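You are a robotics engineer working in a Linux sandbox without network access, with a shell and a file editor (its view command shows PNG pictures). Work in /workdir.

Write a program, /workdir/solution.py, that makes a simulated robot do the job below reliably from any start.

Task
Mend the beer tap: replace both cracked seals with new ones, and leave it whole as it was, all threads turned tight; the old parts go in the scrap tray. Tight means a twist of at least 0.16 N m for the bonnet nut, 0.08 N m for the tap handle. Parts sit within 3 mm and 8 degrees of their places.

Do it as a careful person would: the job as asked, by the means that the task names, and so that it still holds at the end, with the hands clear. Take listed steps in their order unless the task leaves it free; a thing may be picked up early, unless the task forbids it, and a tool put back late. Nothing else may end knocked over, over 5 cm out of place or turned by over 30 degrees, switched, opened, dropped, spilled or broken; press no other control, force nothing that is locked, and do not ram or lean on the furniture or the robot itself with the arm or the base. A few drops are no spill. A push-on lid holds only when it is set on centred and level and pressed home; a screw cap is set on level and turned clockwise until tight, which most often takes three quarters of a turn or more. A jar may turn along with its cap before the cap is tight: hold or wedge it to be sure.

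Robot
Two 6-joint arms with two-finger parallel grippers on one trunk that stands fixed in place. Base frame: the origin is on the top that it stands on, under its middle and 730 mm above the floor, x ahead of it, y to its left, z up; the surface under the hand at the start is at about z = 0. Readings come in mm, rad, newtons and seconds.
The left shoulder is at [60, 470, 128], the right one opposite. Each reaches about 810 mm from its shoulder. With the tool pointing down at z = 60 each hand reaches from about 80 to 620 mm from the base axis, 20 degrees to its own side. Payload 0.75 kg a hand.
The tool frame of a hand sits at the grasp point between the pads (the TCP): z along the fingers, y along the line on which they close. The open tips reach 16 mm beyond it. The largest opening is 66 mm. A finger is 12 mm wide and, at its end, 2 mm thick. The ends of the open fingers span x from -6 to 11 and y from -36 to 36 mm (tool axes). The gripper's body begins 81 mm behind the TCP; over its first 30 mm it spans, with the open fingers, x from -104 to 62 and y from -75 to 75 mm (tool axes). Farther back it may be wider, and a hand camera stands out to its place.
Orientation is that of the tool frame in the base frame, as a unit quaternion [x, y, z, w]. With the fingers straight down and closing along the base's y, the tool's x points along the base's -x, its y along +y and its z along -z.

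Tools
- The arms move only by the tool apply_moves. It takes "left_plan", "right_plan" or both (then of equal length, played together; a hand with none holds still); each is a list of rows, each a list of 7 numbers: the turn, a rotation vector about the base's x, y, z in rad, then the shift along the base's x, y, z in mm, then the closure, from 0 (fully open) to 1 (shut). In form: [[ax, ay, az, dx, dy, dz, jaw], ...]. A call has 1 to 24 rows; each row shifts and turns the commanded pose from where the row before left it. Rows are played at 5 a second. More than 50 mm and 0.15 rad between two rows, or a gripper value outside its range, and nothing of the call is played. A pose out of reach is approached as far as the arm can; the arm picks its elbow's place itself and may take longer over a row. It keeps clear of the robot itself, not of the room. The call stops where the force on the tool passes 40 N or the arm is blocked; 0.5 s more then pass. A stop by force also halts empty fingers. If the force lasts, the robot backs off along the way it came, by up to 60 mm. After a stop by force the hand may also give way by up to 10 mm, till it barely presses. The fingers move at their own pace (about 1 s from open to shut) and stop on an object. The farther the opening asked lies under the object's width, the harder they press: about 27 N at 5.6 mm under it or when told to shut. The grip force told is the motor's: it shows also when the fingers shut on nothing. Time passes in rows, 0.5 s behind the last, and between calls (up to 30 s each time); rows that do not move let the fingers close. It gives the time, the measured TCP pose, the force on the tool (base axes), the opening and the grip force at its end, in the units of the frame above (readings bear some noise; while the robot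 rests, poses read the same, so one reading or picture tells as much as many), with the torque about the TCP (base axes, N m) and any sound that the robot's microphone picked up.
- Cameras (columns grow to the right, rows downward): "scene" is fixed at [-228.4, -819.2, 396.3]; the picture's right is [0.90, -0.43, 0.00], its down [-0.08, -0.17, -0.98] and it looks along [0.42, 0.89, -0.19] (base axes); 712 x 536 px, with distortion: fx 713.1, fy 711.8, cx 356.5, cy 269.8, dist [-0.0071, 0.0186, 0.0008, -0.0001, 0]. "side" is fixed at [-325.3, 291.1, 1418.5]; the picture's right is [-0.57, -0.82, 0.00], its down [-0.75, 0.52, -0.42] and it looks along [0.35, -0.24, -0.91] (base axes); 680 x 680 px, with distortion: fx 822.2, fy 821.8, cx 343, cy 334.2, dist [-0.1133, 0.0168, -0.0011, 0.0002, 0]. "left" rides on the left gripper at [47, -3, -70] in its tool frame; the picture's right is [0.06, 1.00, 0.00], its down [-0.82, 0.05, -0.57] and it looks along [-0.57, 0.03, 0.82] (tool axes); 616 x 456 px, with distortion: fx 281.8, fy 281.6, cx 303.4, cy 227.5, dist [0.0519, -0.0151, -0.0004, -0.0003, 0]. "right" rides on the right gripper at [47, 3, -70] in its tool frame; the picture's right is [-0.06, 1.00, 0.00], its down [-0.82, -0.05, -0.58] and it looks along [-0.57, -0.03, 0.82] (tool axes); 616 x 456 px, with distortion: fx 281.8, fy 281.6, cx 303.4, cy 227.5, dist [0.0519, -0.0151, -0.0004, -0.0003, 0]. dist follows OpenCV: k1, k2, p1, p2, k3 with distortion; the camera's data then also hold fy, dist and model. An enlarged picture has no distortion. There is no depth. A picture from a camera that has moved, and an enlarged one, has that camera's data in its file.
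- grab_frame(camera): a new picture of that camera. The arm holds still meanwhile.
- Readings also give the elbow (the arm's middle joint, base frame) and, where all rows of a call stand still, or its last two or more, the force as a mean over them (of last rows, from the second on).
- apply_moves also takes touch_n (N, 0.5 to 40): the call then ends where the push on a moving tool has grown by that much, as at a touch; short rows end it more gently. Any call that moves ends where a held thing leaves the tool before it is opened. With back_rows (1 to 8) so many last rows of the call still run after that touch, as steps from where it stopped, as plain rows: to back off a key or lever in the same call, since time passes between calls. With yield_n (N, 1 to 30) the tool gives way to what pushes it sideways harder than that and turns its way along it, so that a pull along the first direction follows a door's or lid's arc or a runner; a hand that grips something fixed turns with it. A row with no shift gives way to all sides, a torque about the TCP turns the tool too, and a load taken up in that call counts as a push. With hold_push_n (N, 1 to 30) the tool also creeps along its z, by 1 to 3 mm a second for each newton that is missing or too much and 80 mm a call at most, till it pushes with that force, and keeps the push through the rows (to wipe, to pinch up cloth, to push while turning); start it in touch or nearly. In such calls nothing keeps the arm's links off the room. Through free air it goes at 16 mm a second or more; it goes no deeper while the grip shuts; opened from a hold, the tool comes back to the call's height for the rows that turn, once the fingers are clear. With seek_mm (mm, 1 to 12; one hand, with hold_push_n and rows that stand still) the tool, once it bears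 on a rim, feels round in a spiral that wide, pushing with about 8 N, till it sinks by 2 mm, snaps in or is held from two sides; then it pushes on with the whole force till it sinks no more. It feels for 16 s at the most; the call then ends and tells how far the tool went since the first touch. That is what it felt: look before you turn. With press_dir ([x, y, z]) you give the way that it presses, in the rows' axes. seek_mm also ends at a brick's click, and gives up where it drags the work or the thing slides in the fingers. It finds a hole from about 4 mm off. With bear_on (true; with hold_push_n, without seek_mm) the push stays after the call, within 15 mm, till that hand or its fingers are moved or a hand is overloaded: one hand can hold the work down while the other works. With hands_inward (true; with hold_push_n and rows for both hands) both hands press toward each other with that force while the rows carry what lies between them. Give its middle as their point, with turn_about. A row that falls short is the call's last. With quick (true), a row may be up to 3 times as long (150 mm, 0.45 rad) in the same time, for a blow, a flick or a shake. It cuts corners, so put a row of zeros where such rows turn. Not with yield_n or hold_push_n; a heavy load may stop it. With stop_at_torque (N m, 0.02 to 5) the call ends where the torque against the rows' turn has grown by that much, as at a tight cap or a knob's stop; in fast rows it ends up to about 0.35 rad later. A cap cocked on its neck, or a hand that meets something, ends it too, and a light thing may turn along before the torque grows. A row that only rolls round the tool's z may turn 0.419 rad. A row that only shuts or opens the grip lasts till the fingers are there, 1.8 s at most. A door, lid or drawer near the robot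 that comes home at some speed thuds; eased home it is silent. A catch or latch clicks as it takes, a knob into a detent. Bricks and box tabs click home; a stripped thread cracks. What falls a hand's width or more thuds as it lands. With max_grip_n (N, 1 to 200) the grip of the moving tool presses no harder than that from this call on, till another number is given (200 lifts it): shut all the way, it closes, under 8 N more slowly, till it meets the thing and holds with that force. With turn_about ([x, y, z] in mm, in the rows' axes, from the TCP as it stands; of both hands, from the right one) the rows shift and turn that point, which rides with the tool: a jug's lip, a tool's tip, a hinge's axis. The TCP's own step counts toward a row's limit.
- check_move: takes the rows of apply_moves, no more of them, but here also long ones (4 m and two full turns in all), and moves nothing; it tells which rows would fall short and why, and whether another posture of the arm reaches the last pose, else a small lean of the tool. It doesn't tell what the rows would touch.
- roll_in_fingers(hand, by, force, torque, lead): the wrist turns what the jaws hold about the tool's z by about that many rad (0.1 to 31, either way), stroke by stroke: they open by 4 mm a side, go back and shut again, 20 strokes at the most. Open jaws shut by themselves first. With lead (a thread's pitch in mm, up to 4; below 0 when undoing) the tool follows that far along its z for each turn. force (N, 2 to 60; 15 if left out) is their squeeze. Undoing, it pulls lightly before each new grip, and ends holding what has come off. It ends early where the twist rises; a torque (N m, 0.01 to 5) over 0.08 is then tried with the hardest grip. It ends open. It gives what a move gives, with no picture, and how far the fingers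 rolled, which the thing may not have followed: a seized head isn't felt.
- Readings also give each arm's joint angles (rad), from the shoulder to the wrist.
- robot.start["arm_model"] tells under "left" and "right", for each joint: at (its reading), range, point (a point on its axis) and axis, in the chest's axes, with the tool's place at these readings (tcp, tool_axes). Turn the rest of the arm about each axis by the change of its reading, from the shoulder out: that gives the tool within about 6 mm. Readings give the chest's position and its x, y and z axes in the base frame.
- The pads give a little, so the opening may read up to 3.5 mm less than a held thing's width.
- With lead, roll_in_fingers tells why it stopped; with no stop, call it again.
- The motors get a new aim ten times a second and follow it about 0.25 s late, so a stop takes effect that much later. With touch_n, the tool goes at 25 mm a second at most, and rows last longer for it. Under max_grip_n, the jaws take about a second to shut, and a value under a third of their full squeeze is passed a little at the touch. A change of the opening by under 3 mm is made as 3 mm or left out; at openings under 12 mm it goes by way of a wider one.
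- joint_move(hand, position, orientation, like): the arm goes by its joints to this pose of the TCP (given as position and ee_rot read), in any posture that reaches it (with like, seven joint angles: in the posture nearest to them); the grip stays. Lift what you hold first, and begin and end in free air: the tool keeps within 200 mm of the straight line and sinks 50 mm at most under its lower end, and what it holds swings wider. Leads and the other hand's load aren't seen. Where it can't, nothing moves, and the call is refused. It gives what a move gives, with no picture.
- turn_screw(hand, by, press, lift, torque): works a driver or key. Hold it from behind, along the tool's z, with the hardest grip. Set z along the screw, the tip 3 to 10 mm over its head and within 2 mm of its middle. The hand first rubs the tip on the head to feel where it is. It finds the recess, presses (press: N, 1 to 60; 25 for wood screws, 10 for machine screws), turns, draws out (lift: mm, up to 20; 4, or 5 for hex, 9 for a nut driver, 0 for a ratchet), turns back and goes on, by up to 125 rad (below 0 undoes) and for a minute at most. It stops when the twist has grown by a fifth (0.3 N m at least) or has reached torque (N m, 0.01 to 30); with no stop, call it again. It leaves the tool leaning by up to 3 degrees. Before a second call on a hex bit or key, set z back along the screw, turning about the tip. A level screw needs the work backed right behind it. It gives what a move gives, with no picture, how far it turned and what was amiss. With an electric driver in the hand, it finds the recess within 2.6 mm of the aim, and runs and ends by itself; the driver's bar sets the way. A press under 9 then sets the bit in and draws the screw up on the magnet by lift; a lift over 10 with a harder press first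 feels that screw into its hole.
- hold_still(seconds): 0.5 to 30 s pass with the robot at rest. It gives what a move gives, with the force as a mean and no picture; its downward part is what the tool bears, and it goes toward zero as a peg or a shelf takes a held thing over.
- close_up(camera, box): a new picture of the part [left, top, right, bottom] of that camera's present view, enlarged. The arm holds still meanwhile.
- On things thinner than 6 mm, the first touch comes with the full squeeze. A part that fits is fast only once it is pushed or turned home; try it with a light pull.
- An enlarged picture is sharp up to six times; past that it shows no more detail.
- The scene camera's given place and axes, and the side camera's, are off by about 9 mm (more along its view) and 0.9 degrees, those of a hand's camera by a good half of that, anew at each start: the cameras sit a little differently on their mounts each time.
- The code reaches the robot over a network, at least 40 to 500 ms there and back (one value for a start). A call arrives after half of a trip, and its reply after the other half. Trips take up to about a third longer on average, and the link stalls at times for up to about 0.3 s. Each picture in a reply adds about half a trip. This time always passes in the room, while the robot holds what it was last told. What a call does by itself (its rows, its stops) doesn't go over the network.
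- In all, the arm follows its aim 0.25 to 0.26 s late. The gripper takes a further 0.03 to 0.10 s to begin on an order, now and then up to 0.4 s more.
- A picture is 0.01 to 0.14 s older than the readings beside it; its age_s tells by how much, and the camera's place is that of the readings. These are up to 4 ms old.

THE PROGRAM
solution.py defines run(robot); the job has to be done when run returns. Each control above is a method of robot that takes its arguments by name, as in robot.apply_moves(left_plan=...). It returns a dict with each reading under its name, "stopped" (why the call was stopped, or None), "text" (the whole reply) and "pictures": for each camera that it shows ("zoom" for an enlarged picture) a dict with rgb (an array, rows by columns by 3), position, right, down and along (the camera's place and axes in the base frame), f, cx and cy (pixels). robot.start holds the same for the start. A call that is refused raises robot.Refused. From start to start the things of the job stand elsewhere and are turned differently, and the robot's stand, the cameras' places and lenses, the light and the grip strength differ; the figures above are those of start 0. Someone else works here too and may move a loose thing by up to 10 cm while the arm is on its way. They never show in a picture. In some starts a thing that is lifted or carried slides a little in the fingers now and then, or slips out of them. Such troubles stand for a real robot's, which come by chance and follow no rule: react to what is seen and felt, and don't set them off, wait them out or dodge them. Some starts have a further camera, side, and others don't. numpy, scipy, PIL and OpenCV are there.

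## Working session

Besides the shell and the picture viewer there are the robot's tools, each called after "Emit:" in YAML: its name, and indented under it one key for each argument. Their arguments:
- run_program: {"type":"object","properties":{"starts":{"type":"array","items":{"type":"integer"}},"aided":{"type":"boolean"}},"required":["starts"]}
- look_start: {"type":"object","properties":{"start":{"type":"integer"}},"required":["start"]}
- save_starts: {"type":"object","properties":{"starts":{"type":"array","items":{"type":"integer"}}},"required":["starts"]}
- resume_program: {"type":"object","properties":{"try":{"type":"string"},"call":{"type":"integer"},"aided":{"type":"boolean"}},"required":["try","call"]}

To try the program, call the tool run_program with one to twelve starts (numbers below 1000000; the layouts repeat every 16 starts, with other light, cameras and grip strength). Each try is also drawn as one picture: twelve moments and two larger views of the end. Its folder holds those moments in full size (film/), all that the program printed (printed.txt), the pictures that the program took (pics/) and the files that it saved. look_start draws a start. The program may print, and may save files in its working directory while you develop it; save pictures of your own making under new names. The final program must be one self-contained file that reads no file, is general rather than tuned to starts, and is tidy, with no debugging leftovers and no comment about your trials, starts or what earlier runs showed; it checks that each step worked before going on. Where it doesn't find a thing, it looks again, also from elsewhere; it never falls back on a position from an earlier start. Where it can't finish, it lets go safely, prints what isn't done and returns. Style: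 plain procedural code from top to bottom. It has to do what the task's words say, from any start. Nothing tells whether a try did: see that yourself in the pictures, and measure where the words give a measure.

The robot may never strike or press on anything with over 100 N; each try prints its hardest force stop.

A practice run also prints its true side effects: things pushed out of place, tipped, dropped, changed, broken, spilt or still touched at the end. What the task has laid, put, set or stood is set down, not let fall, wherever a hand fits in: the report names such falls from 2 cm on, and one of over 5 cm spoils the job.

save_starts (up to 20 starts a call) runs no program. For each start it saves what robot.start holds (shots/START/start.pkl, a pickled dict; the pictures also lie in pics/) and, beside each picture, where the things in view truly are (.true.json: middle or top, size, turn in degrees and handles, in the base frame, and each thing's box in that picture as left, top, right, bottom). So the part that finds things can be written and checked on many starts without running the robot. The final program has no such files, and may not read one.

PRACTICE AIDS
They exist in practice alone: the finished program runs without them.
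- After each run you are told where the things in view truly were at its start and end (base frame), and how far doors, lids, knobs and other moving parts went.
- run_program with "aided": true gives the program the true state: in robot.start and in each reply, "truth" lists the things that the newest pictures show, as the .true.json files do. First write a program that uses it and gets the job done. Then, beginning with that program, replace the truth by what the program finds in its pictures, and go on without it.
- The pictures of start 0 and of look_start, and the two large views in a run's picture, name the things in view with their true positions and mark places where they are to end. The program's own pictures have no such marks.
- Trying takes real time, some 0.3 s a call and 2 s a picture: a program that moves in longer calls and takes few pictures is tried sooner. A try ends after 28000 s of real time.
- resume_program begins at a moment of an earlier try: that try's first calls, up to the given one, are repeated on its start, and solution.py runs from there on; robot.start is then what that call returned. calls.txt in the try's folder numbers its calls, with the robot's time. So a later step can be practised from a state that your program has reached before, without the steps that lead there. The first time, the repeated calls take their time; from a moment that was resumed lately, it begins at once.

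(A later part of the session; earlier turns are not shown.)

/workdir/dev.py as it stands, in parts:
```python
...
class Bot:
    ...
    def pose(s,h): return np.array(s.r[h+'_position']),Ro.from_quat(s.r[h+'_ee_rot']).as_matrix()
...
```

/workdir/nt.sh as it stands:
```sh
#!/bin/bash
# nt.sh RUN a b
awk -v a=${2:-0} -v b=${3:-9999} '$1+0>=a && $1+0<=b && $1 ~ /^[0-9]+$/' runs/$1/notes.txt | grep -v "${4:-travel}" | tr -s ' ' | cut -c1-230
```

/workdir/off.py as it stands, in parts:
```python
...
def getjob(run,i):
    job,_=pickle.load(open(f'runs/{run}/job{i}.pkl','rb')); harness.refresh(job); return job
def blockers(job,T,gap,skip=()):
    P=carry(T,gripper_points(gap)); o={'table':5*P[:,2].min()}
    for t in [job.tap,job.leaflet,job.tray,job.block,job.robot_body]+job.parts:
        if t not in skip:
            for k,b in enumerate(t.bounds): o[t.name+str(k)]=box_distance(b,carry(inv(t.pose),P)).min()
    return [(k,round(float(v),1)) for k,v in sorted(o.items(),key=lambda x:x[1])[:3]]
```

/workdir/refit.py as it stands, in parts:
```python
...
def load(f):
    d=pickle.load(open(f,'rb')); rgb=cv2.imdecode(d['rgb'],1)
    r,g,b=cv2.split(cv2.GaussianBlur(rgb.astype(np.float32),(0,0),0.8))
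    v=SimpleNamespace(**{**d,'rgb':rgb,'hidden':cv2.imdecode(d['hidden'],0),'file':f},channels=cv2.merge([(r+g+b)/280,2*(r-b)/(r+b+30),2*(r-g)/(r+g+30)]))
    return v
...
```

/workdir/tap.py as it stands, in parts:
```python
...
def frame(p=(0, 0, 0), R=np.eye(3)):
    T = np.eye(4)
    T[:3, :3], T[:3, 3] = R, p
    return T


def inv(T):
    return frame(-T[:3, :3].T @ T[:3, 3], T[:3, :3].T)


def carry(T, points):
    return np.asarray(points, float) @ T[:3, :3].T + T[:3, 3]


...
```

```bash
cd /workdir && ./nt.sh 078_start85 300 640 'settled|down|pull|twist|ease|regrip|gap| tap ' | cut -c1-200 | head -120
```

```text
300 down -1.00 [-0.3 0.6 -0.5] -0.30
304 tap right 0.77 86 [0.4 0.2 0.2] [-0.8 -0.3 -0.7]
306 loose lower cracked seal 0.72 [134.7 -203.4 7.8] 27 66443455667554033000000040
306 travel right [140.0 -187.5 150.0] via [56.1 150.0] merit 0.00
309 tray [2.5 -2.5 0.0]
309 TRUTH [(w seal,271,112,5,-19,0),( lever,229,359,176,-177,1),(w seal,298,213,5,154,0),(et nut,127,-55,20,-50,0),(handle,266,-123,35,-159,0),(d seal,130,-210,9,-22,0),(d seal,142,-176,9,-89,0)]
309 == 7 fit the lower new seal
309 ready? right 13.08
309 TAKE right lower new seal
310 grip 13.38 [16.0 -0.0 0.0 -90.1]
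310 travel right [274.7 109.8 52.5] via [145.9 142.5] merit 0.00
313 loose lower new seal 0.73 [272.0 116.1 0.5] 1 77555555433344000000000000
318 settled 2 [-0.2 0.1 2.6] lag [0.2 2.9 -1.2] [0.8 -0.4 0.3] elbow 0.73 [-0.1 -0.0 0.3]
320 part lower new seal 0.61 [0.0 0.7 0.1] [0.3 -0.5 0.0]
332 settled 11 [0.1 -1.3 -4.5] lag [-1.0 0.9 -14.0] [-0.1 -0.2 1.3] elbow 0.74 [-0.1 -0.0 0.1]
345 settled 11 [-2.1 -0.1 -4.8] lag [-1.8 2.1 -14.0] [-0.1 -0.3 1.6] elbow 0.74 [-0.0 0.1 0.2]
349 pinch 21.40 21.40 1.33 5.49
362 settled 11 [0.8 0.2 -4.6] lag [-0.4 2.0 -14.0] [-0.1 -0.2 1.5] elbow 0.75 [-0.1 0.2 -0.5]
366 pinch 20.90 20.50 2.50 4.59
379 settled 11 [-0.7 1.3 -3.7] lag [-0.7 1.9 -14.0] [-0.1 -0.3 1.7] elbow 0.74 [0.3 -0.2 0.7]
383 pinch 20.90 20.20 2.30 3.79
396 settled 11 [0.5 1.0 -3.6] lag [-1.2 2.1 -14.0] [0.0 -0.2 1.7] elbow 0.74 [0.3 -0.3 0.1]
400 pinch 21.40 21.40 1.43 4.29
413 settled 11 [0.9 0.8 -3.2] lag [1.8 1.7 -14.0] [-0.0 -0.2 1.4] elbow 0.74 [0.5 -0.1 -0.0]
417 pinch 21.40 21.80 1.40 4.19
430 settled 11 [0.2 0.2 -4.3] lag [1.3 1.8 -14.0] [-0.2 -0.2 1.4] elbow 0.75 [-0.0 -0.1 0.2]
434 pinch 21.40 21.40 2.07 3.99
434 gap 21.40
437 in hand 0.76 35 [2.2 0.0 21.7] [-0.0 -31.6 0.0]
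437 travel right [228.1 -8.7 140.8] via [117.6 140.8] merit 0.00
440 ERR lower new seal [3.5 161.3 113.2] tool [196.6 5.0 -13.6]
440 settled 1 [-0.8 0.6 3.5] lag [1.7 2.5 12.6] [0.7 -0.5 0.3] elbow 1.57 [0.5 -0.2 -0.9]
442 in hand 0.00 35 [2.2 0.0 21.7] [-0.0 -31.6 0.0]
444 in hand 0.00 35 [2.2 0.0 21.7] [-0.0 -31.6 0.0]
447 TROUBLE the lower new seal isn't in the fingers
449 FIND lower new seal
450 travel right [228.2 4.6 153.0] via [173.0 153.0] merit 0.00
453 tap right 0.86 324 [-0.3 -0.1 -0.3] [0.8 0.4 0.8]
455 askew lower new seal [0.0 0.0 0.0 0.0 0.0 0.0 0.0 0.0 0.0] [0.2 -1.7 2.6] 13.20
456 travel right [215.5 -32.4 115.8] via [156.9 115.8] merit 0.00
459 tap right 0.81 190 [1.9 -0.9 -0.3] [-0.8 -0.3 -0.5]
461 loose lower new seal 0.00 [228.1 3.1 8.0] 0 0
461 travel right [230.0 -360.0 200.0] via [106.9 200.0] merit 0.00
462 travel left [50.0 170.0 335.0] via [204.6 335.0] merit 0.00
465 travel left [140.0 170.0 335.0] via [341.5 335.0] merit 0.00
468 travel left [230.0 170.0 335.0] via [341.0 335.0] merit 0.00
471 travel left [320.0 170.0 335.0] via [341.2 335.0] merit 0.00
474 travel left [230.0 360.0 200.0] via [344.5 200.0] merit 0.00
475 travel right [50.0 -170.0 335.0] via [201.2 335.0] merit 0.00
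478 travel right [140.0 -170.0 335.0] via [341.3 335.0] merit 0.00
481 travel right [230.0 -170.0 335.0] via [338.6 335.0] merit 0.00
484 travel right [320.0 -170.0 335.0] via [338.4 335.0] merit 0.00
487 tap left 0.93 81 [-1.1 -0.8 -1.1] [0.6 0.9 0.1]
487 tap left 0.92 313 [1.2 -1.9 -0.3] [0.3 -0.4 0.2]
487 tap left 0.94 354 [0.5 0.2 1.0] [0.4 -0.5 0.0]
487 tap left 0.98 158 [1.0 1.4 0.5] [0.0 -0.2 -0.0]
487 tap right 0.83 129 [0.7 1.6 -2.2] [0.4 0.5 1.0]
487 tap right 0.96 149 [0.5 2.2 -1.9] [0.1 0.0 0.6]
487 tap right 0.91 337 [-1.7 1.8 0.7] [0.3 -0.2 -0.1]
487 tap right 0.99 146 [-0.2 -0.6 0.6] [0.4 -0.1 0.0]
487 spot [226.1 -158.8 8.0]
488 travel right [226.1 -158.8 64.5] via [337.6 64.5] merit 0.00
491 loose lower new seal 0.94 [231.9 -155.3 7.9] 87 00000200000037000009000009
491 ready? right inf
491 HOOK right True
492 grip 3.46 [-0.0 -0.0 0.0 226.0]
492 travel right [211.6 -141.6 69.1] via [99.1 99.1] merit -0.16
496 loose lower new seal 0.93 [231.3 -154.9 12.4] 86 9
500 settled 1 [0.0 -1.3 -1.1] lag [2.3 1.0 10.2] [0.3 -0.7 0.0] elbow 1.81 [-0.2 -0.1 -0.4]
502 part lower new seal 0.81 [-0.2 -0.2 -0.0] [-0.2 -0.3 -0.1]
505 settled 2 [-0.5 -0.2 -1.2] lag [2.8 1.4 9.8] [0.2 -0.8 -0.1] elbow 1.81 [-0.2 -0.1 0.0]
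505 down 10 [0.5 0.2 11.2] 0.00
506 down 7 [0.2 -0.4 7.5] 0.20
507 down 4 [-0.8 -0.3 3.8] 0.90
508 down 2.50 [-0.5 0.2 2.2] 0.00
509 down 1.00 [-0.6 0.3 0.8] 0.10
510 down -0.50 [-0.4 0.4 -0.4] 0.10
516 loose lower new seal 0.90 [215.0 -146.4 9.1] 41 04834555444498400000044300
516 ready? right 14.94
516 TAKE right lower new seal
517 grip 15.24 [21.5 3.3 -0.0 -0.5]
517 travel right [221.3 -153.2 59.8] via [74.8 74.8] merit 0.00
521 loose lower new seal 0.92 [212.8 -147.8 7.0] 41 9
524 settled 0 [0.0 -1.1 1.7] lag [3.0 0.7 10.6] [0.5 -0.4 0.1] elbow 2.07 [0.6 0.9 0.5]
526 part lower new seal 0.85 [0.1 -0.1 -0.3] [-0.1 0.1 0.1]
528 settled 1 [-0.3 -0.4 -1.3] lag [3.0 1.1 10.2] [0.8 0.0 0.2] elbow 2.08 [0.1 0.4 -0.1]
533 pinch 21.40 21.40 2.27 -0.13
533 gap 21.40
536 in hand 0.85 5 [4.6 0.1 19.8] [-0.0 25.5 0.0]
536 travel right [223.9 4.5 143.3] via [117.5 143.3] merit 0.00
538 ERR lower new seal [-0.1 7.1 4.3] tool [-1.8 7.1 -3.9]
538 settled 0 [1.0 -0.2 0.5] lag [3.5 1.0 10.4] [0.9 -0.1 0.1] elbow 1.10 [0.4 -0.3 -0.2]
540 in hand 0.89 5 [5.0 0.1 18.9] [0.1 25.2 -0.0]
542 tap right 0.84 176 [0.3 -6.3 -3.7] [-1.3 0.1 -1.5]
549 ERR lower new seal [-0.2 0.8 1.2] tool [-0.4 0.8 -1.2]
549 settled 6 [0.2 0.2 0.6] lag [4.1 2.1 12.0] [1.1 0.0 0.5] elbow 1.16 [-0.2 -0.1 0.3]
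549 down 9 [-0.2 -0.2 8.4] 0.00
550 down 6 [-0.3 -0.1 6.6] -2.50
551 down 3 [-0.6 -0.0 5.2] 1.00
552 down 0 [-0.8 0.5 2.3] 0.40
553 down -1.50 [-0.8 0.7 0.6] 1.10
557 tap right 0.92 237 [-0.0 0.1 0.2] [-0.1 -0.0 -0.1]
559 askew lower new seal [63.2 0.0 0.0 0.0 25.8 25.3 28.9 0.0 0.0] [0.2 0.1 -0.5] 0.11
559 CENTRE 89.88 [1.0 0.0 -0.0]
560 travel right [228.2 7.5 128.0] via [132.1 128.0] merit -0.68
563 settled 1 [-0.5 -1.3 -0.5] lag [3.2 0.4 7.1] [0.3 0.0 0.2] elbow 0.97 [-0.6 -0.1 -0.0]
565 tap right 0.82 197 [-0.7 1.7 3.0] [0.5 0.1 0.5]
567 settled 1 [0.1 -0.9 0.5] lag [3.8 0.8 7.8] [0.2 0.0 -0.0] elbow 1.00 [-0.3 -0.1 -0.1]
572 tap right 0.75 202 [-0.1 0.1 0.1] [0.2 0.1 0.1]
574 askew lower new seal [64.3 38.5 36.4 0.0 28.7 32.3 42.4 36.4 38.5] [0.0 -0.6 -0.3] 0.32
574 TRUTH [(w seal,225,-1,93,-11,0),( lever,228,359,175,-175,1),(w seal,298,213,5,154,0),(et nut,127,-55,20,-50,0),(handle,266,-124,35,-159,0)]
574 == 8 put the lever back
574 travel right [230.0 -360.0 200.0] via [130.2 200.0] merit 0.00
575 travel left [228.4 5.8 184.2] via [204.0 199.2] merit 0.00
578 ERR lever [1.4 -0.3 -0.3] tool [0.3 -1.4 0.3]
578 settled 1 [1.6 0.3 5.1] lag [2.7 0.8 2.7] [-1.5 -0.2 -0.2] elbow 0.83 [0.0 -0.1 -0.1]
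580 in hand 0.92 1 [0.5 0.1 40.7] [0.1 -0.7 0.0]
582 tap left 0.87 276 [-1.2 0.7 -0.0] [-1.1 0.3 -0.4]
584 askew lower new seal [51.4 37.7 0.0 0.0 29.9 30.7 26.9 36.4 42.5] [-0.1 -1.3 -0.2] 0.27
596 ERR lever [0.2 0.2 -0.1] tool [-0.2 -0.2 0.1]
```

```bash
cd /workdir && cat > /tmp/trayt.py <<'E'
import sys,pickle,glob,gzip
import dev
E
cat lg.py | head -30; cat fs.py | head -30
```

```text
import sys,pickle,numpy as np,re
d=sys.argv[1]; a,b=int(sys.argv[2]),int(sys.argv[3]); pat=sys.argv[4:] 
L=pickle.load(open(f'runs/{d}/log.pkl','rb')); base=int(open(f'runs/{d}/notes.txt').read().split()[0])
if ' == 0 ' in open(f'runs/{d}/notes.txt').readline(): base=0
for i,(n,k,r) in enumerate(L):
    c=base+i
    if not a<=c<=b: continue
    h='left' if 'left_plan' in k or k.get('camera')=='left' or k.get('hand')=='left' else 'right'
    s=f'{c} {n[:5]} {h[0]}'
    if n=='apply_moves':
        P=np.array(k[h+'_plan']); s+=' %d d%s j%.2f'%(len(P),P[:,3:6].sum(0).round(1),P[-1,6])+''.join(f' {x}={v}' for x,v in k.items() if 'plan' not in x)
    if h+'_position' in r: s+=f" p{r[h+'_position']} F{r[h+'_wrist_force']} M{r[h+'_moment'][2]} g{r[h+'_finger_gap']}/{r[h+'_finger_force']} q{r[h+'_joint angles'][6]:.2f} {r['stopped'] or ''} {r.get('sound') or ''}"
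    if pat: s+=' '+str([(t['name'],t.get('centre'),t.get('yaw'),t.get('tilt')) for t in r.get('truth') or [] if any(p in t['name'] for p in pat)])
    print(s.replace(', ',','))
"""fs.py run:a:b ... -> contact sheet of overlays"""
import sys,glob,cv2
from refit import sheet
ims=[]
for s in sys.argv[1:]:
    d,a,b=s.split(':')
    for f in sorted(glob.glob(f'runs/{d}/fit_*.jpg')):
        if int(a)<=int(f.split('_')[-2])<=int(b):
            im=cv2.imread(f); cv2.putText(im,d[4:],(5,25),0,.8,(0,255,255),2); ims.append(im)
sheet(ims); print(len(ims))
```

```bash
cd /workdir && python lg.py 078_start85 313 350 | cut -c1-200; cat off.py; ls runs/078_start85/film | head -20; python fs.py 078_start85:318:322 078_start85:435:438
```

```text
313 close r
314 apply r 2 d[0. 0. 0.] j0.38 max_grip_n=200 p[269.4,107.5,47.0] F[-1.9,-4.7,-1.1] M0.06 g41.0/0.1 q2.74  
315 apply r 2 d[-2.8 -0.6  1.1] j0.38 p[267.2,106.4,43.7] F[7.5,16.4,2.1] M0.05 g41.0/0.0 q2.74  
316 apply r 7 d[  0.   0. -25.] j0.38 p[266.4,105.1,24.7] F[4.1,9.0,2.0] M0.0 g41.0/0.2 q2.74  
317 apply r 10 d[1.  1.7 1.4] j0.38 p[269.9,108.7,32.9] F[0.5,2.4,3.5] M0.06 g41.0/0.1 q2.72  
318 apply r 9 d[-0.7 -0.4 -4.8] j0.38 p[268.6,107.7,24.5] F[1.7,4.1,3.9] M0.04 g41.0/0.0 q2.73  
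319 hold_ r p[268.5,107.6,24.1] F[1.1,3.4,4.1] M0.03 g41.0/0.1 q2.73  
320 close r
321 apply r 8 d[-0.2  0.7 -8.4] j0.38 p[269.8,107.5,21.9] F[3.8,7.4,11.6] M-0.18 g41.0/0.0 q2.74  
322 apply r 9 d[-0.8  0.5 -3.8] j0.38 p[268.2,110.3,22.5] F[4.8,10.9,14.0] M-0.19 g41.0/0.2 q2.74  
323 apply r 9 d[ 0.  -0.9 -4.4] j0.38 p[269.1,108.5,21.4] F[-0.1,-1.6,19.4] M-0.34 g41.0/0.1 q2.74  
324 apply r 9 d[-0.4 -0.  -3.3] j0.38 p[268.7,110.1,22.7] F[-0.1,-1.9,21.8] M-0.36 g41.0/0.0 q2.73  
325 apply r 9 d[-0.2 -0.8 -1.3] j0.38 p[267.9,109.1,22.5] F[0.0,0.7,22.1] M-0.51 g41.0/0.1 q2.75  
326 apply r 9 d[ 0.2 -0.3  0. ] j0.38 p[269.9,107.4,21.6] F[-4.1,-10.4,18.4] M-0.32 g41.0/0.1 q2.73  
327 apply r 9 d[-0.8  0.5  0. ] j0.38 p[269.2,107.8,21.3] F[1.8,3.5,20.9] M-0.35 g41.0/0.1 q2.74  
328 apply r 9 d[-0.5  0.3  0. ] j0.38 p[267.0,107.8,20.7] F[-2.6,-6.1,20.2] M-0.45 g41.0/0.1 q2.74  
329 apply r 9 d[0.6 0.3 0. ] j0.38 p[266.3,109.8,21.2] F[-2.4,-3.5,21.9] M-0.46 g41.0/0.1 q2.74  
330 apply r 9 d[ 1.  -0.7  0. ] j0.38 p[269.5,107.8,20.4] F[-3.4,-9.2,20.8] M-0.58 g41.0/0.1 q2.75  
331 apply r 9 d[-0.6  0.3  0. ] j0.38 p[268.2,109.9,23.1] F[1.7,4.3,21.4] M-0.39 g41.0/0.1 q2.73  
332 apply r 9 d[ 0.  -0.7  0. ] j0.38 p[268.2,109.8,21.6] F[1.2,3.1,20.3] M-0.46 g41.0/0.1 q2.73  
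333 apply r 2 d[0. 0. 0.] j0.50 max_grip_n=200 p[268.4,109.9,21.7] F[1.3,3.7,19.9] M-0.41 g33.0/0.1 q2.73  
334 apply r 9 d[ 0.  -0.7  0. ] j0.50 p[269.3,109.3,21.8] F[1.6,4.5,21.1] M-0.37 g33.0/0.1 q2.72  
335 apply r 9 d[-0.5 -0.4  0. ] j0.50 p[267.5,108.2,21.3] F[-1.4,-1.7,21.2] M-0.43 g33.0/0.1 q2.74  
336 apply r 9 d[0.4 0.1 0. ] j0.50 p[268.5,107.2,21.8] F[-0.3,2.3,22.7] M-0.54 g33.0/0.1 q2.75  
337 apply r 9 d[-0.1  0.6  0. ] j0.50 p[269.3,108.4,21.2] F[0.0,-0.1,21.9] M-0.57 g33.0/0.0 q2.74  
338 apply r 9 d[-0.5  0.   0. ] j0.50 p[267.5,108.5,22.1] F[2.1,5.3,20.6] M-0.35 g33.0/0.0 q2.72  
339 apply r 9 d[ 0.4 -0.   0. ] j0.50 p[267.9,107.0,21.3] F[-0.7,0.9,22.2] M-0.59 g33.0/0.0 q2.73  
340 apply r 9 d[0.2 0.7 0. ] j0.50 p[268.5,109.4,22.0] F[-0.2,1.7,22.9] M-0.45 g33.0/0.1 q2.73  
341 apply r 9 d[-0.1 -0.5  0. ] j0.50 p[268.2,107.4,20.9] F[-1.2,-2.5,22.1] M-0.59 g33.0/0.0 q2.74  
342 apply r 9 d[0.  0.5 0. ] j0.50 p[267.3,109.0,21.1] F[-4.9,-12.4,20.6] M-0.47 g33.0/0.0 q2.73  
343 apply r 9 d[ 0.5 -0.3  0. ] j0.50 p[268.4,108.6,21.1] F[-1.7,-3.4,22.1] M-0.61 g33.0/0.1 q2.74  
344 apply r 9 d[-0.1 -0.1  0. ] j0.50 p[268.2,107.7,21.5] F[-4.8,-13.4,20.1] M-0.47 g33.0/0.0 q2.72  
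345 apply r 9 d[0.  0.4 0. ] j0.50 p[270.4,108.6,21.9] F[0.9,0.3,23.8] M-0.5 g33.0/0.1 q2.73  
346 apply r 2 d[0. 0. 0.] j0.68 max_grip_n=200 p[270.6,109.1,22.5] F[1.4,2.9,22.6] M-0.47 g21.4/0.9 q2.73  
347 apply r 1 d[0. 0. 0.] j0.68 p[270.6,109.2,22.6] F[1.9,2.4,23.0] M-0.45 g21.4/1.3 q2.73  
348 apply r 1 d[0. 0. 0.] j0.68 p[270.6,109.2,22.6] F[0.5,1.3,22.3] M-0.47 g21.4/0.9 q2.73  
349 apply r 1 d[0. 0. 0.] j0.68 p[270.6,109.2,22.6] F[0.0,1.8,23.2] M-0.41 g21.4/1.8 q2.73  
350 apply r 2 d[0. 0. 0.] j0.50 max_grip_n=200 p[271.3,109.1,22.9] F[0.3,-1.4,0.4] M0.0 g33.3/0.1 q2.73  
import pickle,harness,tap,numpy as np
from tap import *
np.set_printoptions(precision=1,suppress=True,linewidth=200)
def getjob(run,i):
    job,_=pickle.load(open(f'runs/{run}/job{i}.pkl','rb')); harness.refresh(job); return job
def blockers(job,T,gap,skip=()):
    P=carry(T,gripper_points(gap)); o={'table':5*P[:,2].min()}
    for t in [job.tap,job.leaflet,job.tray,job.block,job.robot_body]+job.parts:
        if t not in skip:
            for k,b in enumerate(t.bounds): o[t.name+str(k)]=box_distance(b,carry(inv(t.pose),P)).min()
    return [(k,round(float(v),1)) for k,v in sorted(o.items(),key=lambda x:x[1])[:3]]
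00_0s.png
01_76s.png
02_114s.png
03_184s.png
04_287s.png
05_397s.png
06_609s.png
07_795s.png
08_988s.png
09_1216s.png
10_1419s.png
11_1665s.png
2
```

View /workdir/runs/078_start85/film.png

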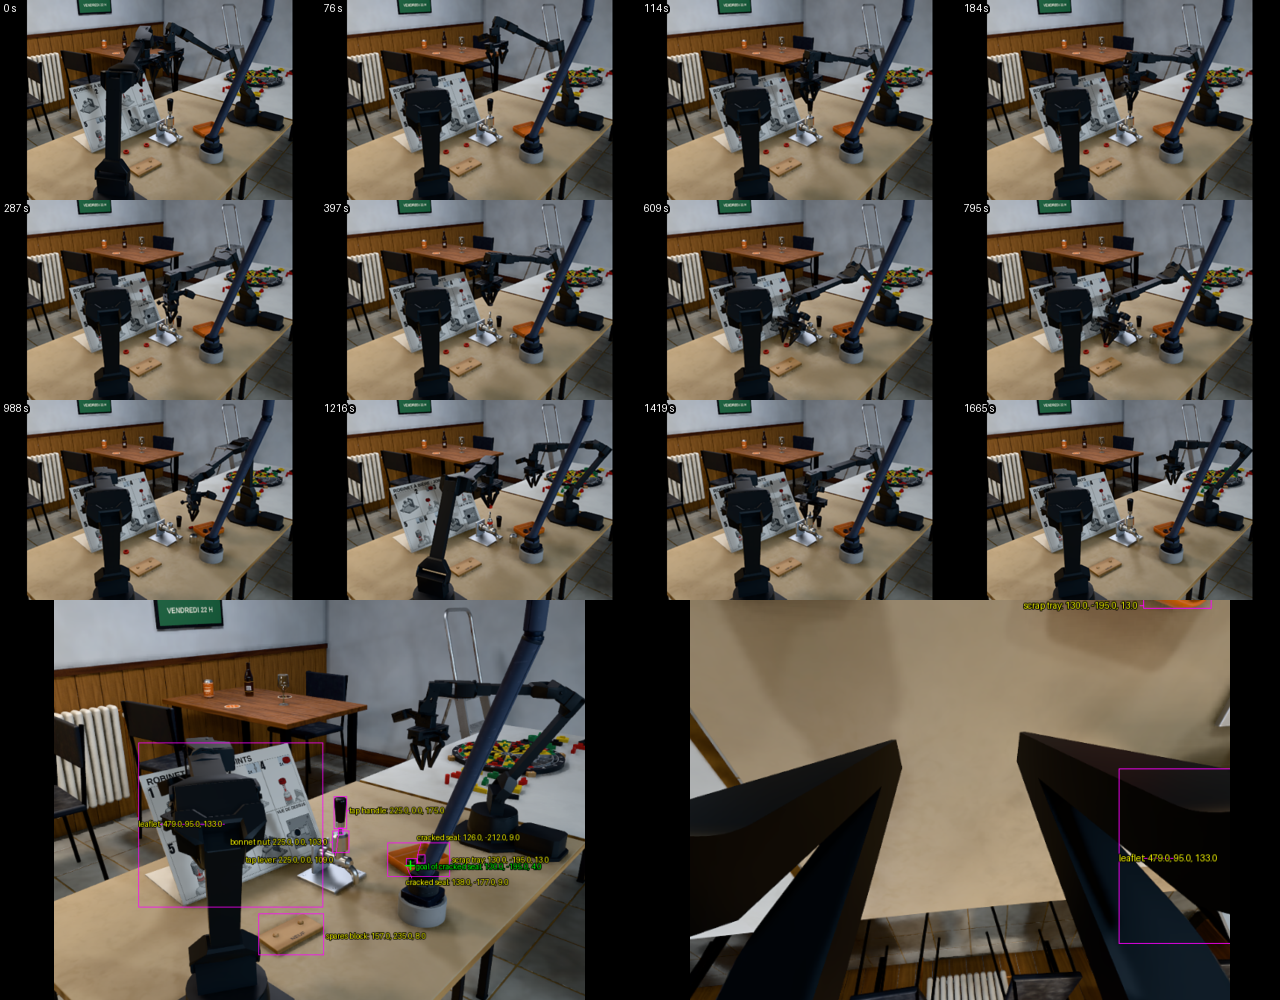

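```bash
cd /workdir && cat > tmp/c1.py <<'E'
from off import *
L=pickle.load(open('runs/078_start85/log.pkl','rb'))
for c in (316,318,321,323,326,329,332,335,345,349,350,351):
    r=L[c][2]; print(c,r['right_position'],r['right_wrist_force'],r['right_moment'],r['right_finger_gap'])
job=getjob('078_start85',7); h=job.hands[1]
r=L[332][2]
T=frame(r['right_position'],Rotation.from_quat(r['right_ee_rot']).as_matrix())
T=frame(T[:3,3]+h.shift,h.twist@T[:3,:3]); print(T,h.shift)
print(blockers(job,T,41,[job.new[0]]))
print('tap',job.tap.pose[:3,3])
for name,p in (('bracket corner',[56.4,28.6,82.8]),('bracket corner2',[62.6,28.6,82.8]),('neck',[0,13.5,88.5])):
    print(name,carry(inv(T),carry(job.tap.pose,p)))
print(L[350][2]['text'])
E
./py tmp/c1.py
```

```text
316 [266.4, 105.1, 24.7] [4.1, 9.0, 2.0] [-0.24, 0.13, 0.0] 41.0
318 [268.6, 107.7, 24.5] [1.7, 4.1, 3.9] [-0.25, 0.21, 0.04] 41.0
321 [269.8, 107.5, 21.9] [3.8, 7.4, 11.6] [-1.53, 0.04, -0.18] 41.0
323 [269.1, 108.5, 21.4] [-0.1, -1.6, 19.4] [-2.06, -0.08, -0.34] 41.0
326 [269.9, 107.4, 21.6] [-4.1, -10.4, 18.4] [-2.04, -0.13, -0.32] 41.0
329 [266.3, 109.8, 21.2] [-2.4, -3.5, 21.9] [-2.25, -0.23, -0.46] 41.0
332 [268.2, 109.8, 21.6] [1.2, 3.1, 20.3] [-2.2, -0.23, -0.46] 41.0
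335 [267.5, 108.2, 21.3] [-1.4, -1.7, 21.2] [-2.44, -0.17, -0.43] 33.0
345 [270.4, 108.6, 21.9] [0.9, 0.3, 23.8] [-2.39, -0.19, -0.5] 33.0
349 [270.6, 109.2, 22.6] [0.0, 1.8, 23.2] [-2.76, 0.02, -0.41] 21.4
350 [271.3, 109.1, 22.9] [0.3, -1.4, 0.4] [0.02, 0.07, 0.0] 33.3
351 [268.9, 108.4, 21.5] [0.0, -0.3, 23.0] [-2.34, -0.24, -0.62] 33.3
[[  0.    1.    0.  271.7]
 [  1.   -0.    0.3 111.1]
 [  0.3   0.   -1.   23.2]
 [  0.    0.    0.    1. ]] [3.5 1.3 1.6]
[('tap1', 10.0), ('tap4', 10.2), ('tap3', 21.2)]
tap [228.2   4.6   0. ]
bracket corner [-58.   13.7 -79.2]
bracket corner2 [-58.   19.9 -79.1]
neck [-70.8 -42.6 -89.4]
t: 651.2
left_position: [231.5, 362.4, 205.3]
left_ee_rot: [0.0, 1.0, 0.006, -0.009]
left_wrist_force: [0.0, -0.5, -0.5]
left_mean force: [-0.19, 0.03, -0.33]
left_moment: [-0.03, 0.02, -0.02]
left_finger_gap: 7.0
left_finger_force: 32.8
left_joint angles: [0.56, -0.504, 0.0, 2.122, 0.0, 1.545, 0.559]
left_elbow: [-19.0, 518.9, 419.0]
right_position: [271.3, 109.1, 22.9]
right_ee_rot: [0.696, 0.702, 0.124, -0.088]
right_wrist_force: [0.3, -1.4, 0.4]
right_mean force: [0.97, 1.39, 0.6]
right_moment: [0.02, 0.07, 0.0]
right_finger_gap: 33.3
right_finger_force: 0.1
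right_joint angles: [1.201, 0.852, 0.0, 0.946, 0.072, 1.044, 2.733]
right_elbow: [156.0, -223.0, 280.9]
right joints allow a turn about the tool's z of: [0.349, -5.76]
chest position: [-0.1, 0.1, 127.9]
chest axes: [[1.0, 0.0, 0.0], [0.0, 1.0, 0.0], [0.0, 0.0, 1.0]]
```

View /workdir/tmp/m.png

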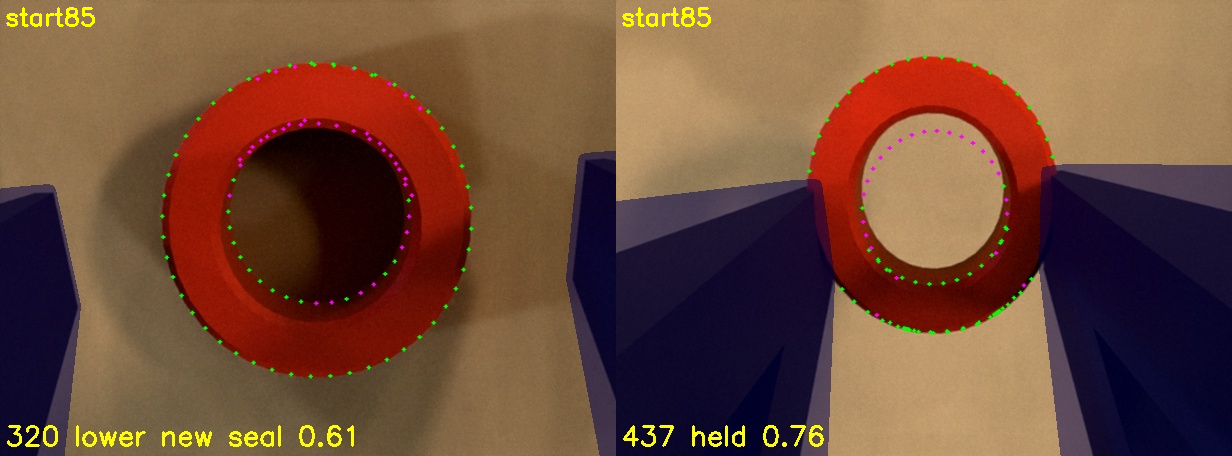

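```bash
cd /workdir && cat > tmp/c2.py <<'E'
import glob,re,numpy as np
rows=[]
for f in sorted(glob.glob('runs/0[67]*/notes.txt')):
    for l in open(f):
        m=re.match(r'\s*(\d+)\s+settled (\d+) \[(.*?)\] lag \[(.*?)\].*elbow ([\d.]+)',l)
        if m:
            miss=np.array(m[3].split(),float); lag=np.array(m[4].split(),float)
            rows.append((f.split('/')[1],int(m[1]),int(m[2]),miss,lag,float(m[5])))
print(len(rows))
print(np.bincount([r[2] for r in rows]))
for r in rows:
    if r[3][2]<-2.6 and r[2]>=4 or r[4][2]<-12: print(r)
lz=np.array([r[4][2] for r in rows]); print(np.percentile(lz,[0.1,1,5,50,95,99,99.9]))
E
python tmp/c2.py | cut -c1-150 | tail -60
```

```text
2886
[1419  811  207  160  101   66   40   25   16   13    5   23]
('066_start19', 532, 11, array([ -5. ,  -1.2, -29.6]), array([ -8.,  -8., -14.]), 1.75)
('067_start19', 487, 11, array([ -2.7,  -3.3, -26.4]), array([ -8.,  -8., -14.]), 1.78)
('068_start37', 326, 10, array([-1. ,  0.4, -2.2]), array([ -2.7,   0.5, -14. ]), 0.72)
('068_start37', 333, 5, array([ 0. ,  0.8, -1.6]), array([ -2. ,   0.6, -14. ]), 0.71)
('068_start49', 344, 1, array([-0.8, -1.3, -3. ]), array([ -1.9,  -1.3, -14. ]), 0.72)
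('068_start49', 350, 3, array([-0.6,  0.3, -1.2]), array([ -2.8,  -1.3, -14. ]), 0.72)
('068_start49', 384, 1, array([ 0.7,  0.8, -0.9]), array([ -2.3,  -2.9, -14. ]), 1.11)
('068_start49', 387, 0, array([ 0.7,  0.1, -0.4]), array([ -1.9,  -2.8, -14. ]), 1.14)
('068_start49', 445, 0, array([ 0.4, -0. ,  0. ]), array([ -1.7,  -2.6, -13.9]), 1.39)
('068_start49', 452, 4, array([-0.1, -0.4, -0.4]), array([ -1.7,  -2.2, -13.8]), 1.36)
('068_start49', 500, 1, array([ 0.9,  1. , -0.3]), array([ -1.7,  -2.8, -12.5]), 1.82)
('068_start49', 505, 2, array([-0.5,  0. , -0.9]), array([ -1.2,  -2. , -12.5]), 1.82)
('068_start49', 513, 0, array([-1.5, -0.4,  0.3]), array([ -2. ,  -2.2, -12.4]), 0.93)
('068_start49', 521, 3, array([0. , 0.4, 0.1]), array([ -2.2,  -1.3, -13.8]), 1.06)
('068_start51', 385, 1, array([-0.3, -0.8, -0.4]), array([ -0.6,  -0.2, -12.4]), 1.05)
('068_start51', 388, 0, array([-0.6, -0.5,  0.3]), array([ -0.9,  -0.4, -12.2]), 1.07)
('072_start63', 655, 7, array([-0.1,  0. ,  0.1]), array([ -1.2,  -0.9, -14. ]), 0.92)
('072_start63', 787, 1, array([ 0.3, -0.1, -0.2]), array([  0.7,  -1.9, -14. ]), 0.82)
('072_start64', 318, 11, array([-1.1, -1.3, -9. ]), array([ -3.4,  -6.1, -14. ]), 2.54)
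('072_start67', 320, 0, array([ 0.4, -0.2, -4.2]), array([ -1.7,  -1.1, -13.2]), 0.94)
('072_start67', 328, 3, array([-0.5, -0. ,  1.2]), array([ -1.2,  -1.2, -12.4]), 0.99)
('075_start69', 338, 7, array([-0.2,  0.5, -1.2]), array([ -4.1,   0.6, -14. ]), 0.71)
('075_start73', 327, 4, array([-0.1, -0.2,  1. ]), array([ -2. ,  -2.7, -12.3]), 1.1)
('078_start80', 310, 11, array([ 0. , -2.8, -8.8]), array([  0.3,  -8. , -14. ]), 2.55)
('078_start85', 332, 11, array([ 0.1, -1.3, -4.5]), array([ -1. ,   0.9, -14. ]), 0.74)
('078_start85', 345, 11, array([-2.1, -0.1, -4.8]), array([ -1.8,   2.1, -14. ]), 0.74)
('078_start85', 362, 11, array([ 0.8,  0.2, -4.6]), array([ -0.4,   2. , -14. ]), 0.75)
('078_start85', 379, 11, array([-0.7,  1.3, -3.7]), array([ -0.7,   1.9, -14. ]), 0.74)
('078_start85', 396, 11, array([ 0.5,  1. , -3.6]), array([ -1.2,   2.1, -14. ]), 0.74)
('078_start85', 413, 11, array([ 0.9,  0.8, -3.2]), array([  1.8,   1.7, -14. ]), 0.74)
('078_start85', 430, 11, array([ 0.2,  0.2, -4.3]), array([  1.3,   1.8, -14. ]), 0.75)
('078_start96', 312, 11, array([ 2. ,  2.1, -6.2]), array([ -0.2,   0.8, -14. ]), 2.55)
('078_start99', 350, 11, array([ 2.8, -0.5, -4.2]), array([  8.,  -8., -14.]), 1.17)
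('078_start99', 363, 11, array([ 2.5,  0.3, -4.2]), array([  8. ,  -6.9, -14. ]), 1.17)
('078_start99', 380, 11, array([ 2.5, -0.3, -3.9]), array([  8.,  -7., -14.]), 1.17)
('078_start99', 397, 11, array([ 2.6,  1.2, -4.8]), array([  8. ,  -7.1, -14. ]), 1.17)
('078_start99', 414, 11, array([ 2.9,  0.2, -4.5]), array([  8. ,  -7.9, -14. ]), 1.17)
('078_start99', 431, 11, array([ 3.1, -0.8, -4.6]), array([  8.,  -8., -14.]), 1.17)
('078_start99', 448, 11, array([ 2.3,  0.2, -3.9]), array([  8. ,  -7.9, -14. ]), 1.17)
[-14.    -13.815  -8.3    -0.1     9.4    11.815  14.   ]
```

```bash
cd /workdir && ./nt.sh 078_start99 305 352 'xxx' | cut -c1-200;  ./nt.sh 078_start99 448 480 'xxx' | cut -c1-200; echo; ./nt.sh 078_start80 285 325 xxx| cut -c1-200; python lg.py 078_start80 297 316 | cut -c1-150
```

```text
305 loose lower cracked seal 0.78 [179.9 -288.9 5.4] 0 77554445476454005400400000
305 travel right [185.0 -270.0 150.0] via [55.2 150.0] merit 0.00
308 tray [2.5 0.0 0.0]
308 TRUTH [(w seal,317,185,5,43,0),( lever,230,352,180,-178,1),(w seal,81,6,5,-64,0),(et nut,264,-119,20,-132,0),(handle,175,-121,35,-175,0),(d seal,171,-297,9,-32,0),(d seal,183,-261,9,-90,0)]
308 == 7 fit the lower new seal
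308 ready? right 14.26
308 TAKE right lower new seal
309 grip 14.56 [4.1 15.5 -0.0 -15.0]
309 travel right [92.3 17.6 52.5] via [143.3 112.5] merit 0.00
312 tap right 0.75 91 [3.7 4.6 6.1] [0.3 0.2 -0.5]
314 loose lower new seal 0.87 [88.1 20.2 1.7] 13 77666777866664000000004000
314 TROUBLE the right hand can't get at the lower new seal
316 FIND lower new seal
317 travel right [132.0 20.5 114.5] via [90.5 114.5] merit 0.00
320 tap right 0.88 318 [-2.4 -3.6 -3.6] [-0.6 -0.0 0.3]
322 loose lower new seal 0.79 [84.2 20.6 0.4] 1 77665555566655000000000000
322 ready? right 16.56
322 TAKE right lower new seal
323 grip 16.86 [0.0 16.0 -0.0 -0.0]
323 travel right [91.2 20.6 52.5] via [103.0 52.5] merit 0.00
326 tap right 0.85 111 [-0.3 3.3 3.8] [0.5 -0.4 0.2]
328 loose lower new seal 0.87 [86.3 20.0 0.3] 14 77456677866564000000000000
328 grip 20.98 [-1.7 18.6 0.0 -1.2]
328 travel right [92.8 20.5 55.0] via [57.7 55.0] merit 0.00
331 tap right 0.84 81 [-0.6 0.5 -0.8] [0.2 0.2 -0.1]
333 loose lower new seal 0.87 [85.7 19.9 0.8] 11 8
336 settled 0 [-0.6 -0.4 -0.4] lag [1.4 -0.5 -1.0] [0.4 -0.1 0.0] elbow 1.15 [0.4 0.0 0.1]
338 part lower new seal 0.58 [-0.1 -0.6 -0.8] [-0.1 0.3 -0.0]
350 settled 11 [2.8 -0.5 -4.2] lag [8.0 -8.0 -14.0] [-1.2 0.7 0.1] elbow 1.17 [0.5 0.1 0.9]
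448 settled 11 [2.3 0.2 -3.9] lag [8.0 -7.9 -14.0] [-0.7 0.4 0.2] elbow 1.17 [0.2 0.0 -0.1]
452 pinch 21.40 21.40 1.37 3.63
452 gap 21.40
455 in hand 0.75 35 [0.5 0.2 24.4] [-0.2 -22.5 0.0]
455 travel right [188.2 11.0 145.9] via [123.6 145.9] merit 0.00
458 ERR lower new seal [1.4 2.0 -0.7] tool [-1.5 2.0 0.1]
458 settled 1 [-0.7 0.8 3.6] lag [1.1 -1.9 -3.8] [0.4 -0.4 0.1] elbow 0.87 [1.0 -0.7 0.1]
460 in hand 0.79 35 [0.1 0.1 25.7] [-0.3 -18.3 0.0]
462 tap right 0.90 155 [-0.9 -1.8 0.5] [0.9 0.0 1.0]
468 ERR lower new seal [1.2 0.6 0.0] tool [-1.1 0.6 -0.4]
468 settled 5 [-0.2 0.4 0.8] lag [1.2 -0.4 8.1] [2.0 -1.1 0.1] elbow 0.95 [-0.0 0.0 0.1]
468 down 9 [0.2 -0.4 8.2] 0.00
469 down 6 [0.3 0.2 7.5] 0.40
470 down 3 [-0.2 -0.0 4.8] -0.50
471 down 1.50 [-0.6 0.1 3.6] 0.80
472 down 0.00 [-0.6 0.1 3.5] -0.10
473 down -1.50 [-0.3 0.6 3.4] 0.10
474 down -3.00 [-0.3 0.6 1.6] 0.60
475 down -4.50 [-0.3 0.5 1.1] 1.00
476 down -6.00 [-0.4 0.4 -0.7] 2.00
480 tap right 0.93 272 [0.6 -0.7 -1.5] [-0.2 0.5 -0.0]

287 settled 2 [0.2 -0.3 1.0] lag [0.2 0.2 -1.4] [0.2 -0.2 0.3] elbow 1.41 [-0.1 -0.1 0.1]
292 pinch 21.40 24.20 16.20 -2.01
292 gap 24.20
295 in hand 0.89 1 [2.5 -0.0 17.9] [0.0 0.6 -0.0]
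295 HOLD OVER right lower cracked seal [77.9 -334.3 25.6] 5.87 [0.0 -0.0 0.0 60.0]
295 travel right [77.9 -334.3 70.6] via [140.6 70.6] merit 0.00
298 in hand 1.00 1 [2.5 -0.0 18.0] [-0.0 1.0 0.0]
299 STOP right ["right hand out of reach, approached as far as the arm canrow 6 (row 6: the arm would meet the robot's body; short by 4.0 mm and 0.0 rad)"]
300 STOP right ["right hand out of reach, approached as far as the arm canrow 1 (row 1: the arm would meet the robot's body; short by 6.0 mm and 0.017 rad)"]
301 STOP right ["right hand out of reach, approached as far as the arm canrow 1 (row 1: the arm would meet the robot's body; short by 7.0 mm and 0.017 rad)"]
302 STOP right ["right hand out of reach, approached as far as the arm canrow 1 (row 1: the arm would meet the robot's body; short by 7.0 mm and 0.0 rad)"]
303 STOP right ["right hand out of reach, approached as far as the arm canrow 3 (row 3: the arm would meet the robot's body; short by 7.0 mm and 0.017 rad)"]
304 STOP right ["right hand out of reach, approached as far as the arm canrow 3 (row 3: the arm would meet the robot's body; short by 7.0 mm and 0.0 rad)"]
305 STOP right ["right hand out of reach, approached as far as the arm canrow 3 (row 3: the arm would meet the robot's body; short by 6.0 mm and 0.0 rad)"]
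306 STOP right ["right hand out of reach, approached as far as the arm canrow 1 (row 1: the arm would meet the robot's body; short by 4.0 mm and 0.017 rad)"]
307 STOP right ["right hand out of reach, approached as far as the arm canrow 1 (row 1: the arm would meet the robot's body; short by 7.0 mm and 0.017 rad)"]
308 STOP right ["right hand out of reach, approached as far as the arm canrow 1 (row 1: the arm would meet the robot's body; short by 4.0 mm and 0.017 rad)"]
309 STOP right ["right hand out of reach, approached as far as the arm canrow 1 (row 1: the arm would meet the robot's body; short by 5.0 mm and 0.017 rad)"]
310 STOP right ["right hand out of reach, approached as far as the arm canrow 1 (row 1: the arm would meet the robot's body; short by 5.0 mm and 0.017 rad)"]
310 settled 11 [0.0 -2.8 -8.8] lag [0.3 -8.0 -14.0] [-1.6 -1.2 -0.2] elbow 2.55 [-0.5 -0.1 -0.1]
310 down 8 [-0.0 2.8 16.8] 0.00
311 STOP right ["right hand out of reach, approached as far as the arm canrow 1 (row 1: the arm would meet the robot's body; short by 4.0 mm and 0.0 rad)"]
311 down 5 [-0.1 2.7 16.7] -0.30
312 STOP right ["right hand out of reach, approached as far as the arm canrow 1 (row 1: the arm would meet the robot's body; short by 4.0 mm and 0.0 rad)"]
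312 down 2 [-0.1 2.6 16.6] -1.20
313 STOP right ["right hand out of reach, approached as far as the arm canrow 1 (row 1: the arm would meet the robot's body; short by 4.0 mm and 0.0 rad)"]
313 down -1 [-0.1 2.5 16.5] -0.90
314 STOP right ["right hand out of reach, approached as far as the arm canrow 1 (row 1: the arm would meet the robot's body; short by 4.0 mm and 0.0 rad)"]
314 down -4 [-0.1 2.4 16.4] -2.60
315 STOP right ["right hand out of reach, approached as far as the arm canrow 1 (row 1: the arm would meet the robot's body; short by 4.0 mm and 0.0 rad)"]
315 down -7 [-0.4 2.2 16.3] -1.50
316 STOP right ["right hand out of reach, approached as far as the arm canrow 1 (row 1: the arm would meet the robot's body; short by 5.0 mm and 0.0 rad)"]
316 down -10 [-0.4 2.1 16.2] -1.90
317 STOP right ["right hand out of reach, approached as far as the arm canrow 1 (row 1: the arm would meet the robot's body; short by 3.0 mm and 0.0 rad)"]
317 down -13 [-0.4 2.1 16.1] -2.10
318 STOP right ["right hand out of reach, approached as far as the arm canrow 1 (row 1: the arm would meet the robot's body; short by 5.0 mm and 0.0 rad)"]
318 down -16 [-0.4 2.0 16.1] -1.80
319 STOP right ["right hand out of reach, approached as far as the arm canrow 1 (row 1: the arm would meet the robot's body; short by 4.0 mm and 0.0 rad)"]
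323 loose lower cracked seal 0.75 [76.7 -333.4 8.3] 31 77340335467653333300043404
323 travel right [75.0 -317.5 150.0] via [109.5 150.0] merit 0.00
297 hold_ r p[73.8,-337.0,69.9] F[1.2,6.6,1.0] M0.04 g23.0/13.3 q0.48  
298 close r
299 apply r 9 d[  0.   0. -38.] j0.68 p[73.7,-337.0,47.0] F[1.4,1.8,4.7] M-0.02 g23.0/13.9 q0.47  
300 apply r 7 d[  2.9   1.3 -27.2] j0.68 p[73.8,-337.2,46.7] F[-0.1,0.5,5.1] M-0.02 g23.0/13.3 q0.47  
301 apply r 7 d[  3.7   2.  -26.9] j0.68 p[73.8,-337.3,46.6] F[-0.5,-0.3,4.9] M-0.06 g23.0/13.8 q0.47  
302 apply r 7 d[  4.5   2.6 -26.8] j0.68 p[73.7,-337.1,46.0] F[-1.2,-0.9,3.4] M-0.07 g23.0/13.6 q0.47  
303 apply r 7 d[  5.5   2.8 -26.2] j0.68 p[79.5,-335.4,40.6] F[-1.5,-2.8,2.3] M0.05 g23.0/13.6 q0.41  
304 apply r 7 d[ -3.3   0.7 -20.8] j0.68 p[77.0,-334.8,41.1] F[-0.3,2.9,0.0] M-0.06 g23.0/13.3 q0.46  
305 apply r 7 d[ -1.5  -0.7 -21.3] j0.68 p[75.6,-333.0,42.0] F[1.8,3.2,3.7] M-0.03 g23.0/13.7 q0.46  
306 apply r 7 d[ -0.1  -4.7 -22.2] j0.68 p[75.3,-333.1,41.8] F[1.8,1.2,4.1] M-0.06 g23.0/13.6 q0.47  
307 apply r 7 d[  0.3  -6.8 -22. ] j0.68 p[75.3,-333.3,41.7] F[0.8,2.4,3.3] M-0.03 g23.0/13.4 q0.47  
308 apply r 8 d[  0.4  -8.6 -21.9] j0.68 p[75.3,-333.5,41.6] F[1.6,1.9,2.8] M-0.05 g23.0/13.7 q0.47  
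309 apply r 8 d[  0.5 -10.1 -21.8] j0.68 p[75.5,-333.5,41.7] F[1.4,2.0,3.3] M-0.04 g23.0/13.5 q0.47  
310 apply r 8 d[  0.3 -10.8 -21.9] j0.68 p[75.5,-333.6,41.6] F[0.7,0.3,3.5] M-0.05 g23.0/13.7 q0.47  
311 apply r 8 d[  0.3 -10.7 -24.8] j0.68 p[75.4,-333.7,41.5] F[1.4,0.0,3.2] M-0.02 g23.0/13.1 q0.47  
312 apply r 9 d[  0.4 -10.6 -27.7] j0.68 p[75.4,-333.8,41.4] F[0.4,1.1,2.3] M-0.03 g23.0/13.3 q0.47  
313 apply r 10 d[  0.4 -10.5 -30.6] j0.68 p[75.4,-333.9,41.3] F[0.2,0.8,2.6] M-0.06 g23.0/13.4 q0.47  
314 apply r 10 d[  0.4 -10.4 -33.5] j0.68 p[75.4,-334.0,41.2] F[0.6,0.4,0.9] M-0.04 g23.0/13.3 q0.47  
315 apply r 11 d[  0.4 -10.3 -36.4] j0.68 p[75.1,-334.2,41.1] F[0.5,0.6,2.0] M-0.02 g23.0/13.3 q0.47  
316 apply r 12 d[  0.7 -10.1 -39.3] j0.68 p[75.1,-334.3,41.0] F[1.4,-0.1,1.6] M-0.04 g23.0/14.1 q0.47  
```

```bash
cd /workdir && cat > tmp/c1.py <<'E'
from off import *
L=pickle.load(open('runs/078_start99/log.pkl','rb'))
for c in (336,339,340,341,343,345,348,350,363,380):
    r=L[c][2]; print(c,r['right_position'],r['right_wrist_force'],r['right_moment'],r['right_finger_gap'])
job=getjob('078_start99',7); h=job.hands[1]
r=L[350][2]
T=frame(r['right_position'],Rotation.from_quat(r['right_ee_rot']).as_matrix())
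T=frame([92.8-2.8,20.5+0.5,24],h.twist@T[:3,:3]); print(T,h.shift)
print(blockers(job,T,41,[job.new[0]]))
print('tap',job.tap.pose[:3,3])
for name,p in (('neck',[0,13.5,88.5]),('neck',[-13.5,0,88.5]),('spigot',[-7,0,92.5]),('spigot',[7,0,92.5]),('neck',[13.5,0,88.5]),('spout',[-66,9,64])):
    print(name,carry(inv(T),carry(job.tap.pose,p)))
E
./py tmp/c1.py; ls runs/078_start99/film; cat runs/078_start99/calls.txt | sed -n '345,352p'
```

```text
336 [85.7, 17.7, 22.2] [0.2, 3.2, 5.3] [-0.31, 0.13, 0.05] 41.0
339 [82.8, 18.2, 14.6] [0.3, 4.0, 10.2] [-0.37, -1.1, -0.06] 41.0
340 [82.6, 18.2, 14.6] [-0.7, 2.4, 11.8] [-0.33, -1.01, -0.11] 41.0
341 [82.8, 19.4, 14.4] [-2.3, 5.1, 15.9] [-0.29, -1.94, -0.3] 41.0
343 [82.9, 18.5, 14.5] [-3.0, 1.7, 20.1] [-0.29, -2.4, -0.37] 41.0
345 [82.9, 17.8, 14.5] [-3.4, 3.1, 22.2] [-0.29, -2.65, -0.27] 41.0
348 [82.6, 17.0, 15.2] [-3.5, 3.4, 22.0] [-0.37, -2.75, -0.16] 41.0
350 [82.3, 17.2, 15.2] [-3.0, 3.8, 22.4] [-0.26, -2.68, -0.37] 41.0
363 [82.6, 16.3, 15.2] [-4.8, -3.6, 22.5] [-0.23, -2.72, -0.43] 33.0
380 [82.6, 16.9, 14.9] [-4.0, 5.2, 22.8] [-0.23, -2.89, -0.55] 33.4
[[-0.9  0.  -0.4 90. ]
 [ 0.   1.  -0.  21. ]
 [ 0.4 -0.1 -0.9 24. ]
 [ 0.   0.   0.   1. ]] [ 7.7 -1.6 -0.8]
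[('tap1', 2.2), ('tap2', 2.7), ('tap3', 5.7)]
tap [178.5  11.3   0. ]
neck [-58.4   2.9 -93. ]
neck [-46.1 -10.6 -87.3]
spigot [-50.7 -10.8 -93.5]
spigot [-63.7 -10.8 -98.6]
neck [-71.2 -10.6 -97.3]
spout [ -6.3  -0.3 -45.6]
00_0s.png
01_40s.png
02_117s.png
03_166s.png
04_233s.png
05_324s.png
06_493s.png
07_679s.png
08_835s.png
09_981s.png
10_1212s.png
11_1416s.png
345 635.2 s apply_moves
346 637.8 s apply_moves
347 640.4 s apply_moves
348 643.0 s apply_moves
349 645.6 s apply_moves
350 648.2 s apply_moves
351 649.7 s apply_moves
352 652.3 s apply_moves
```

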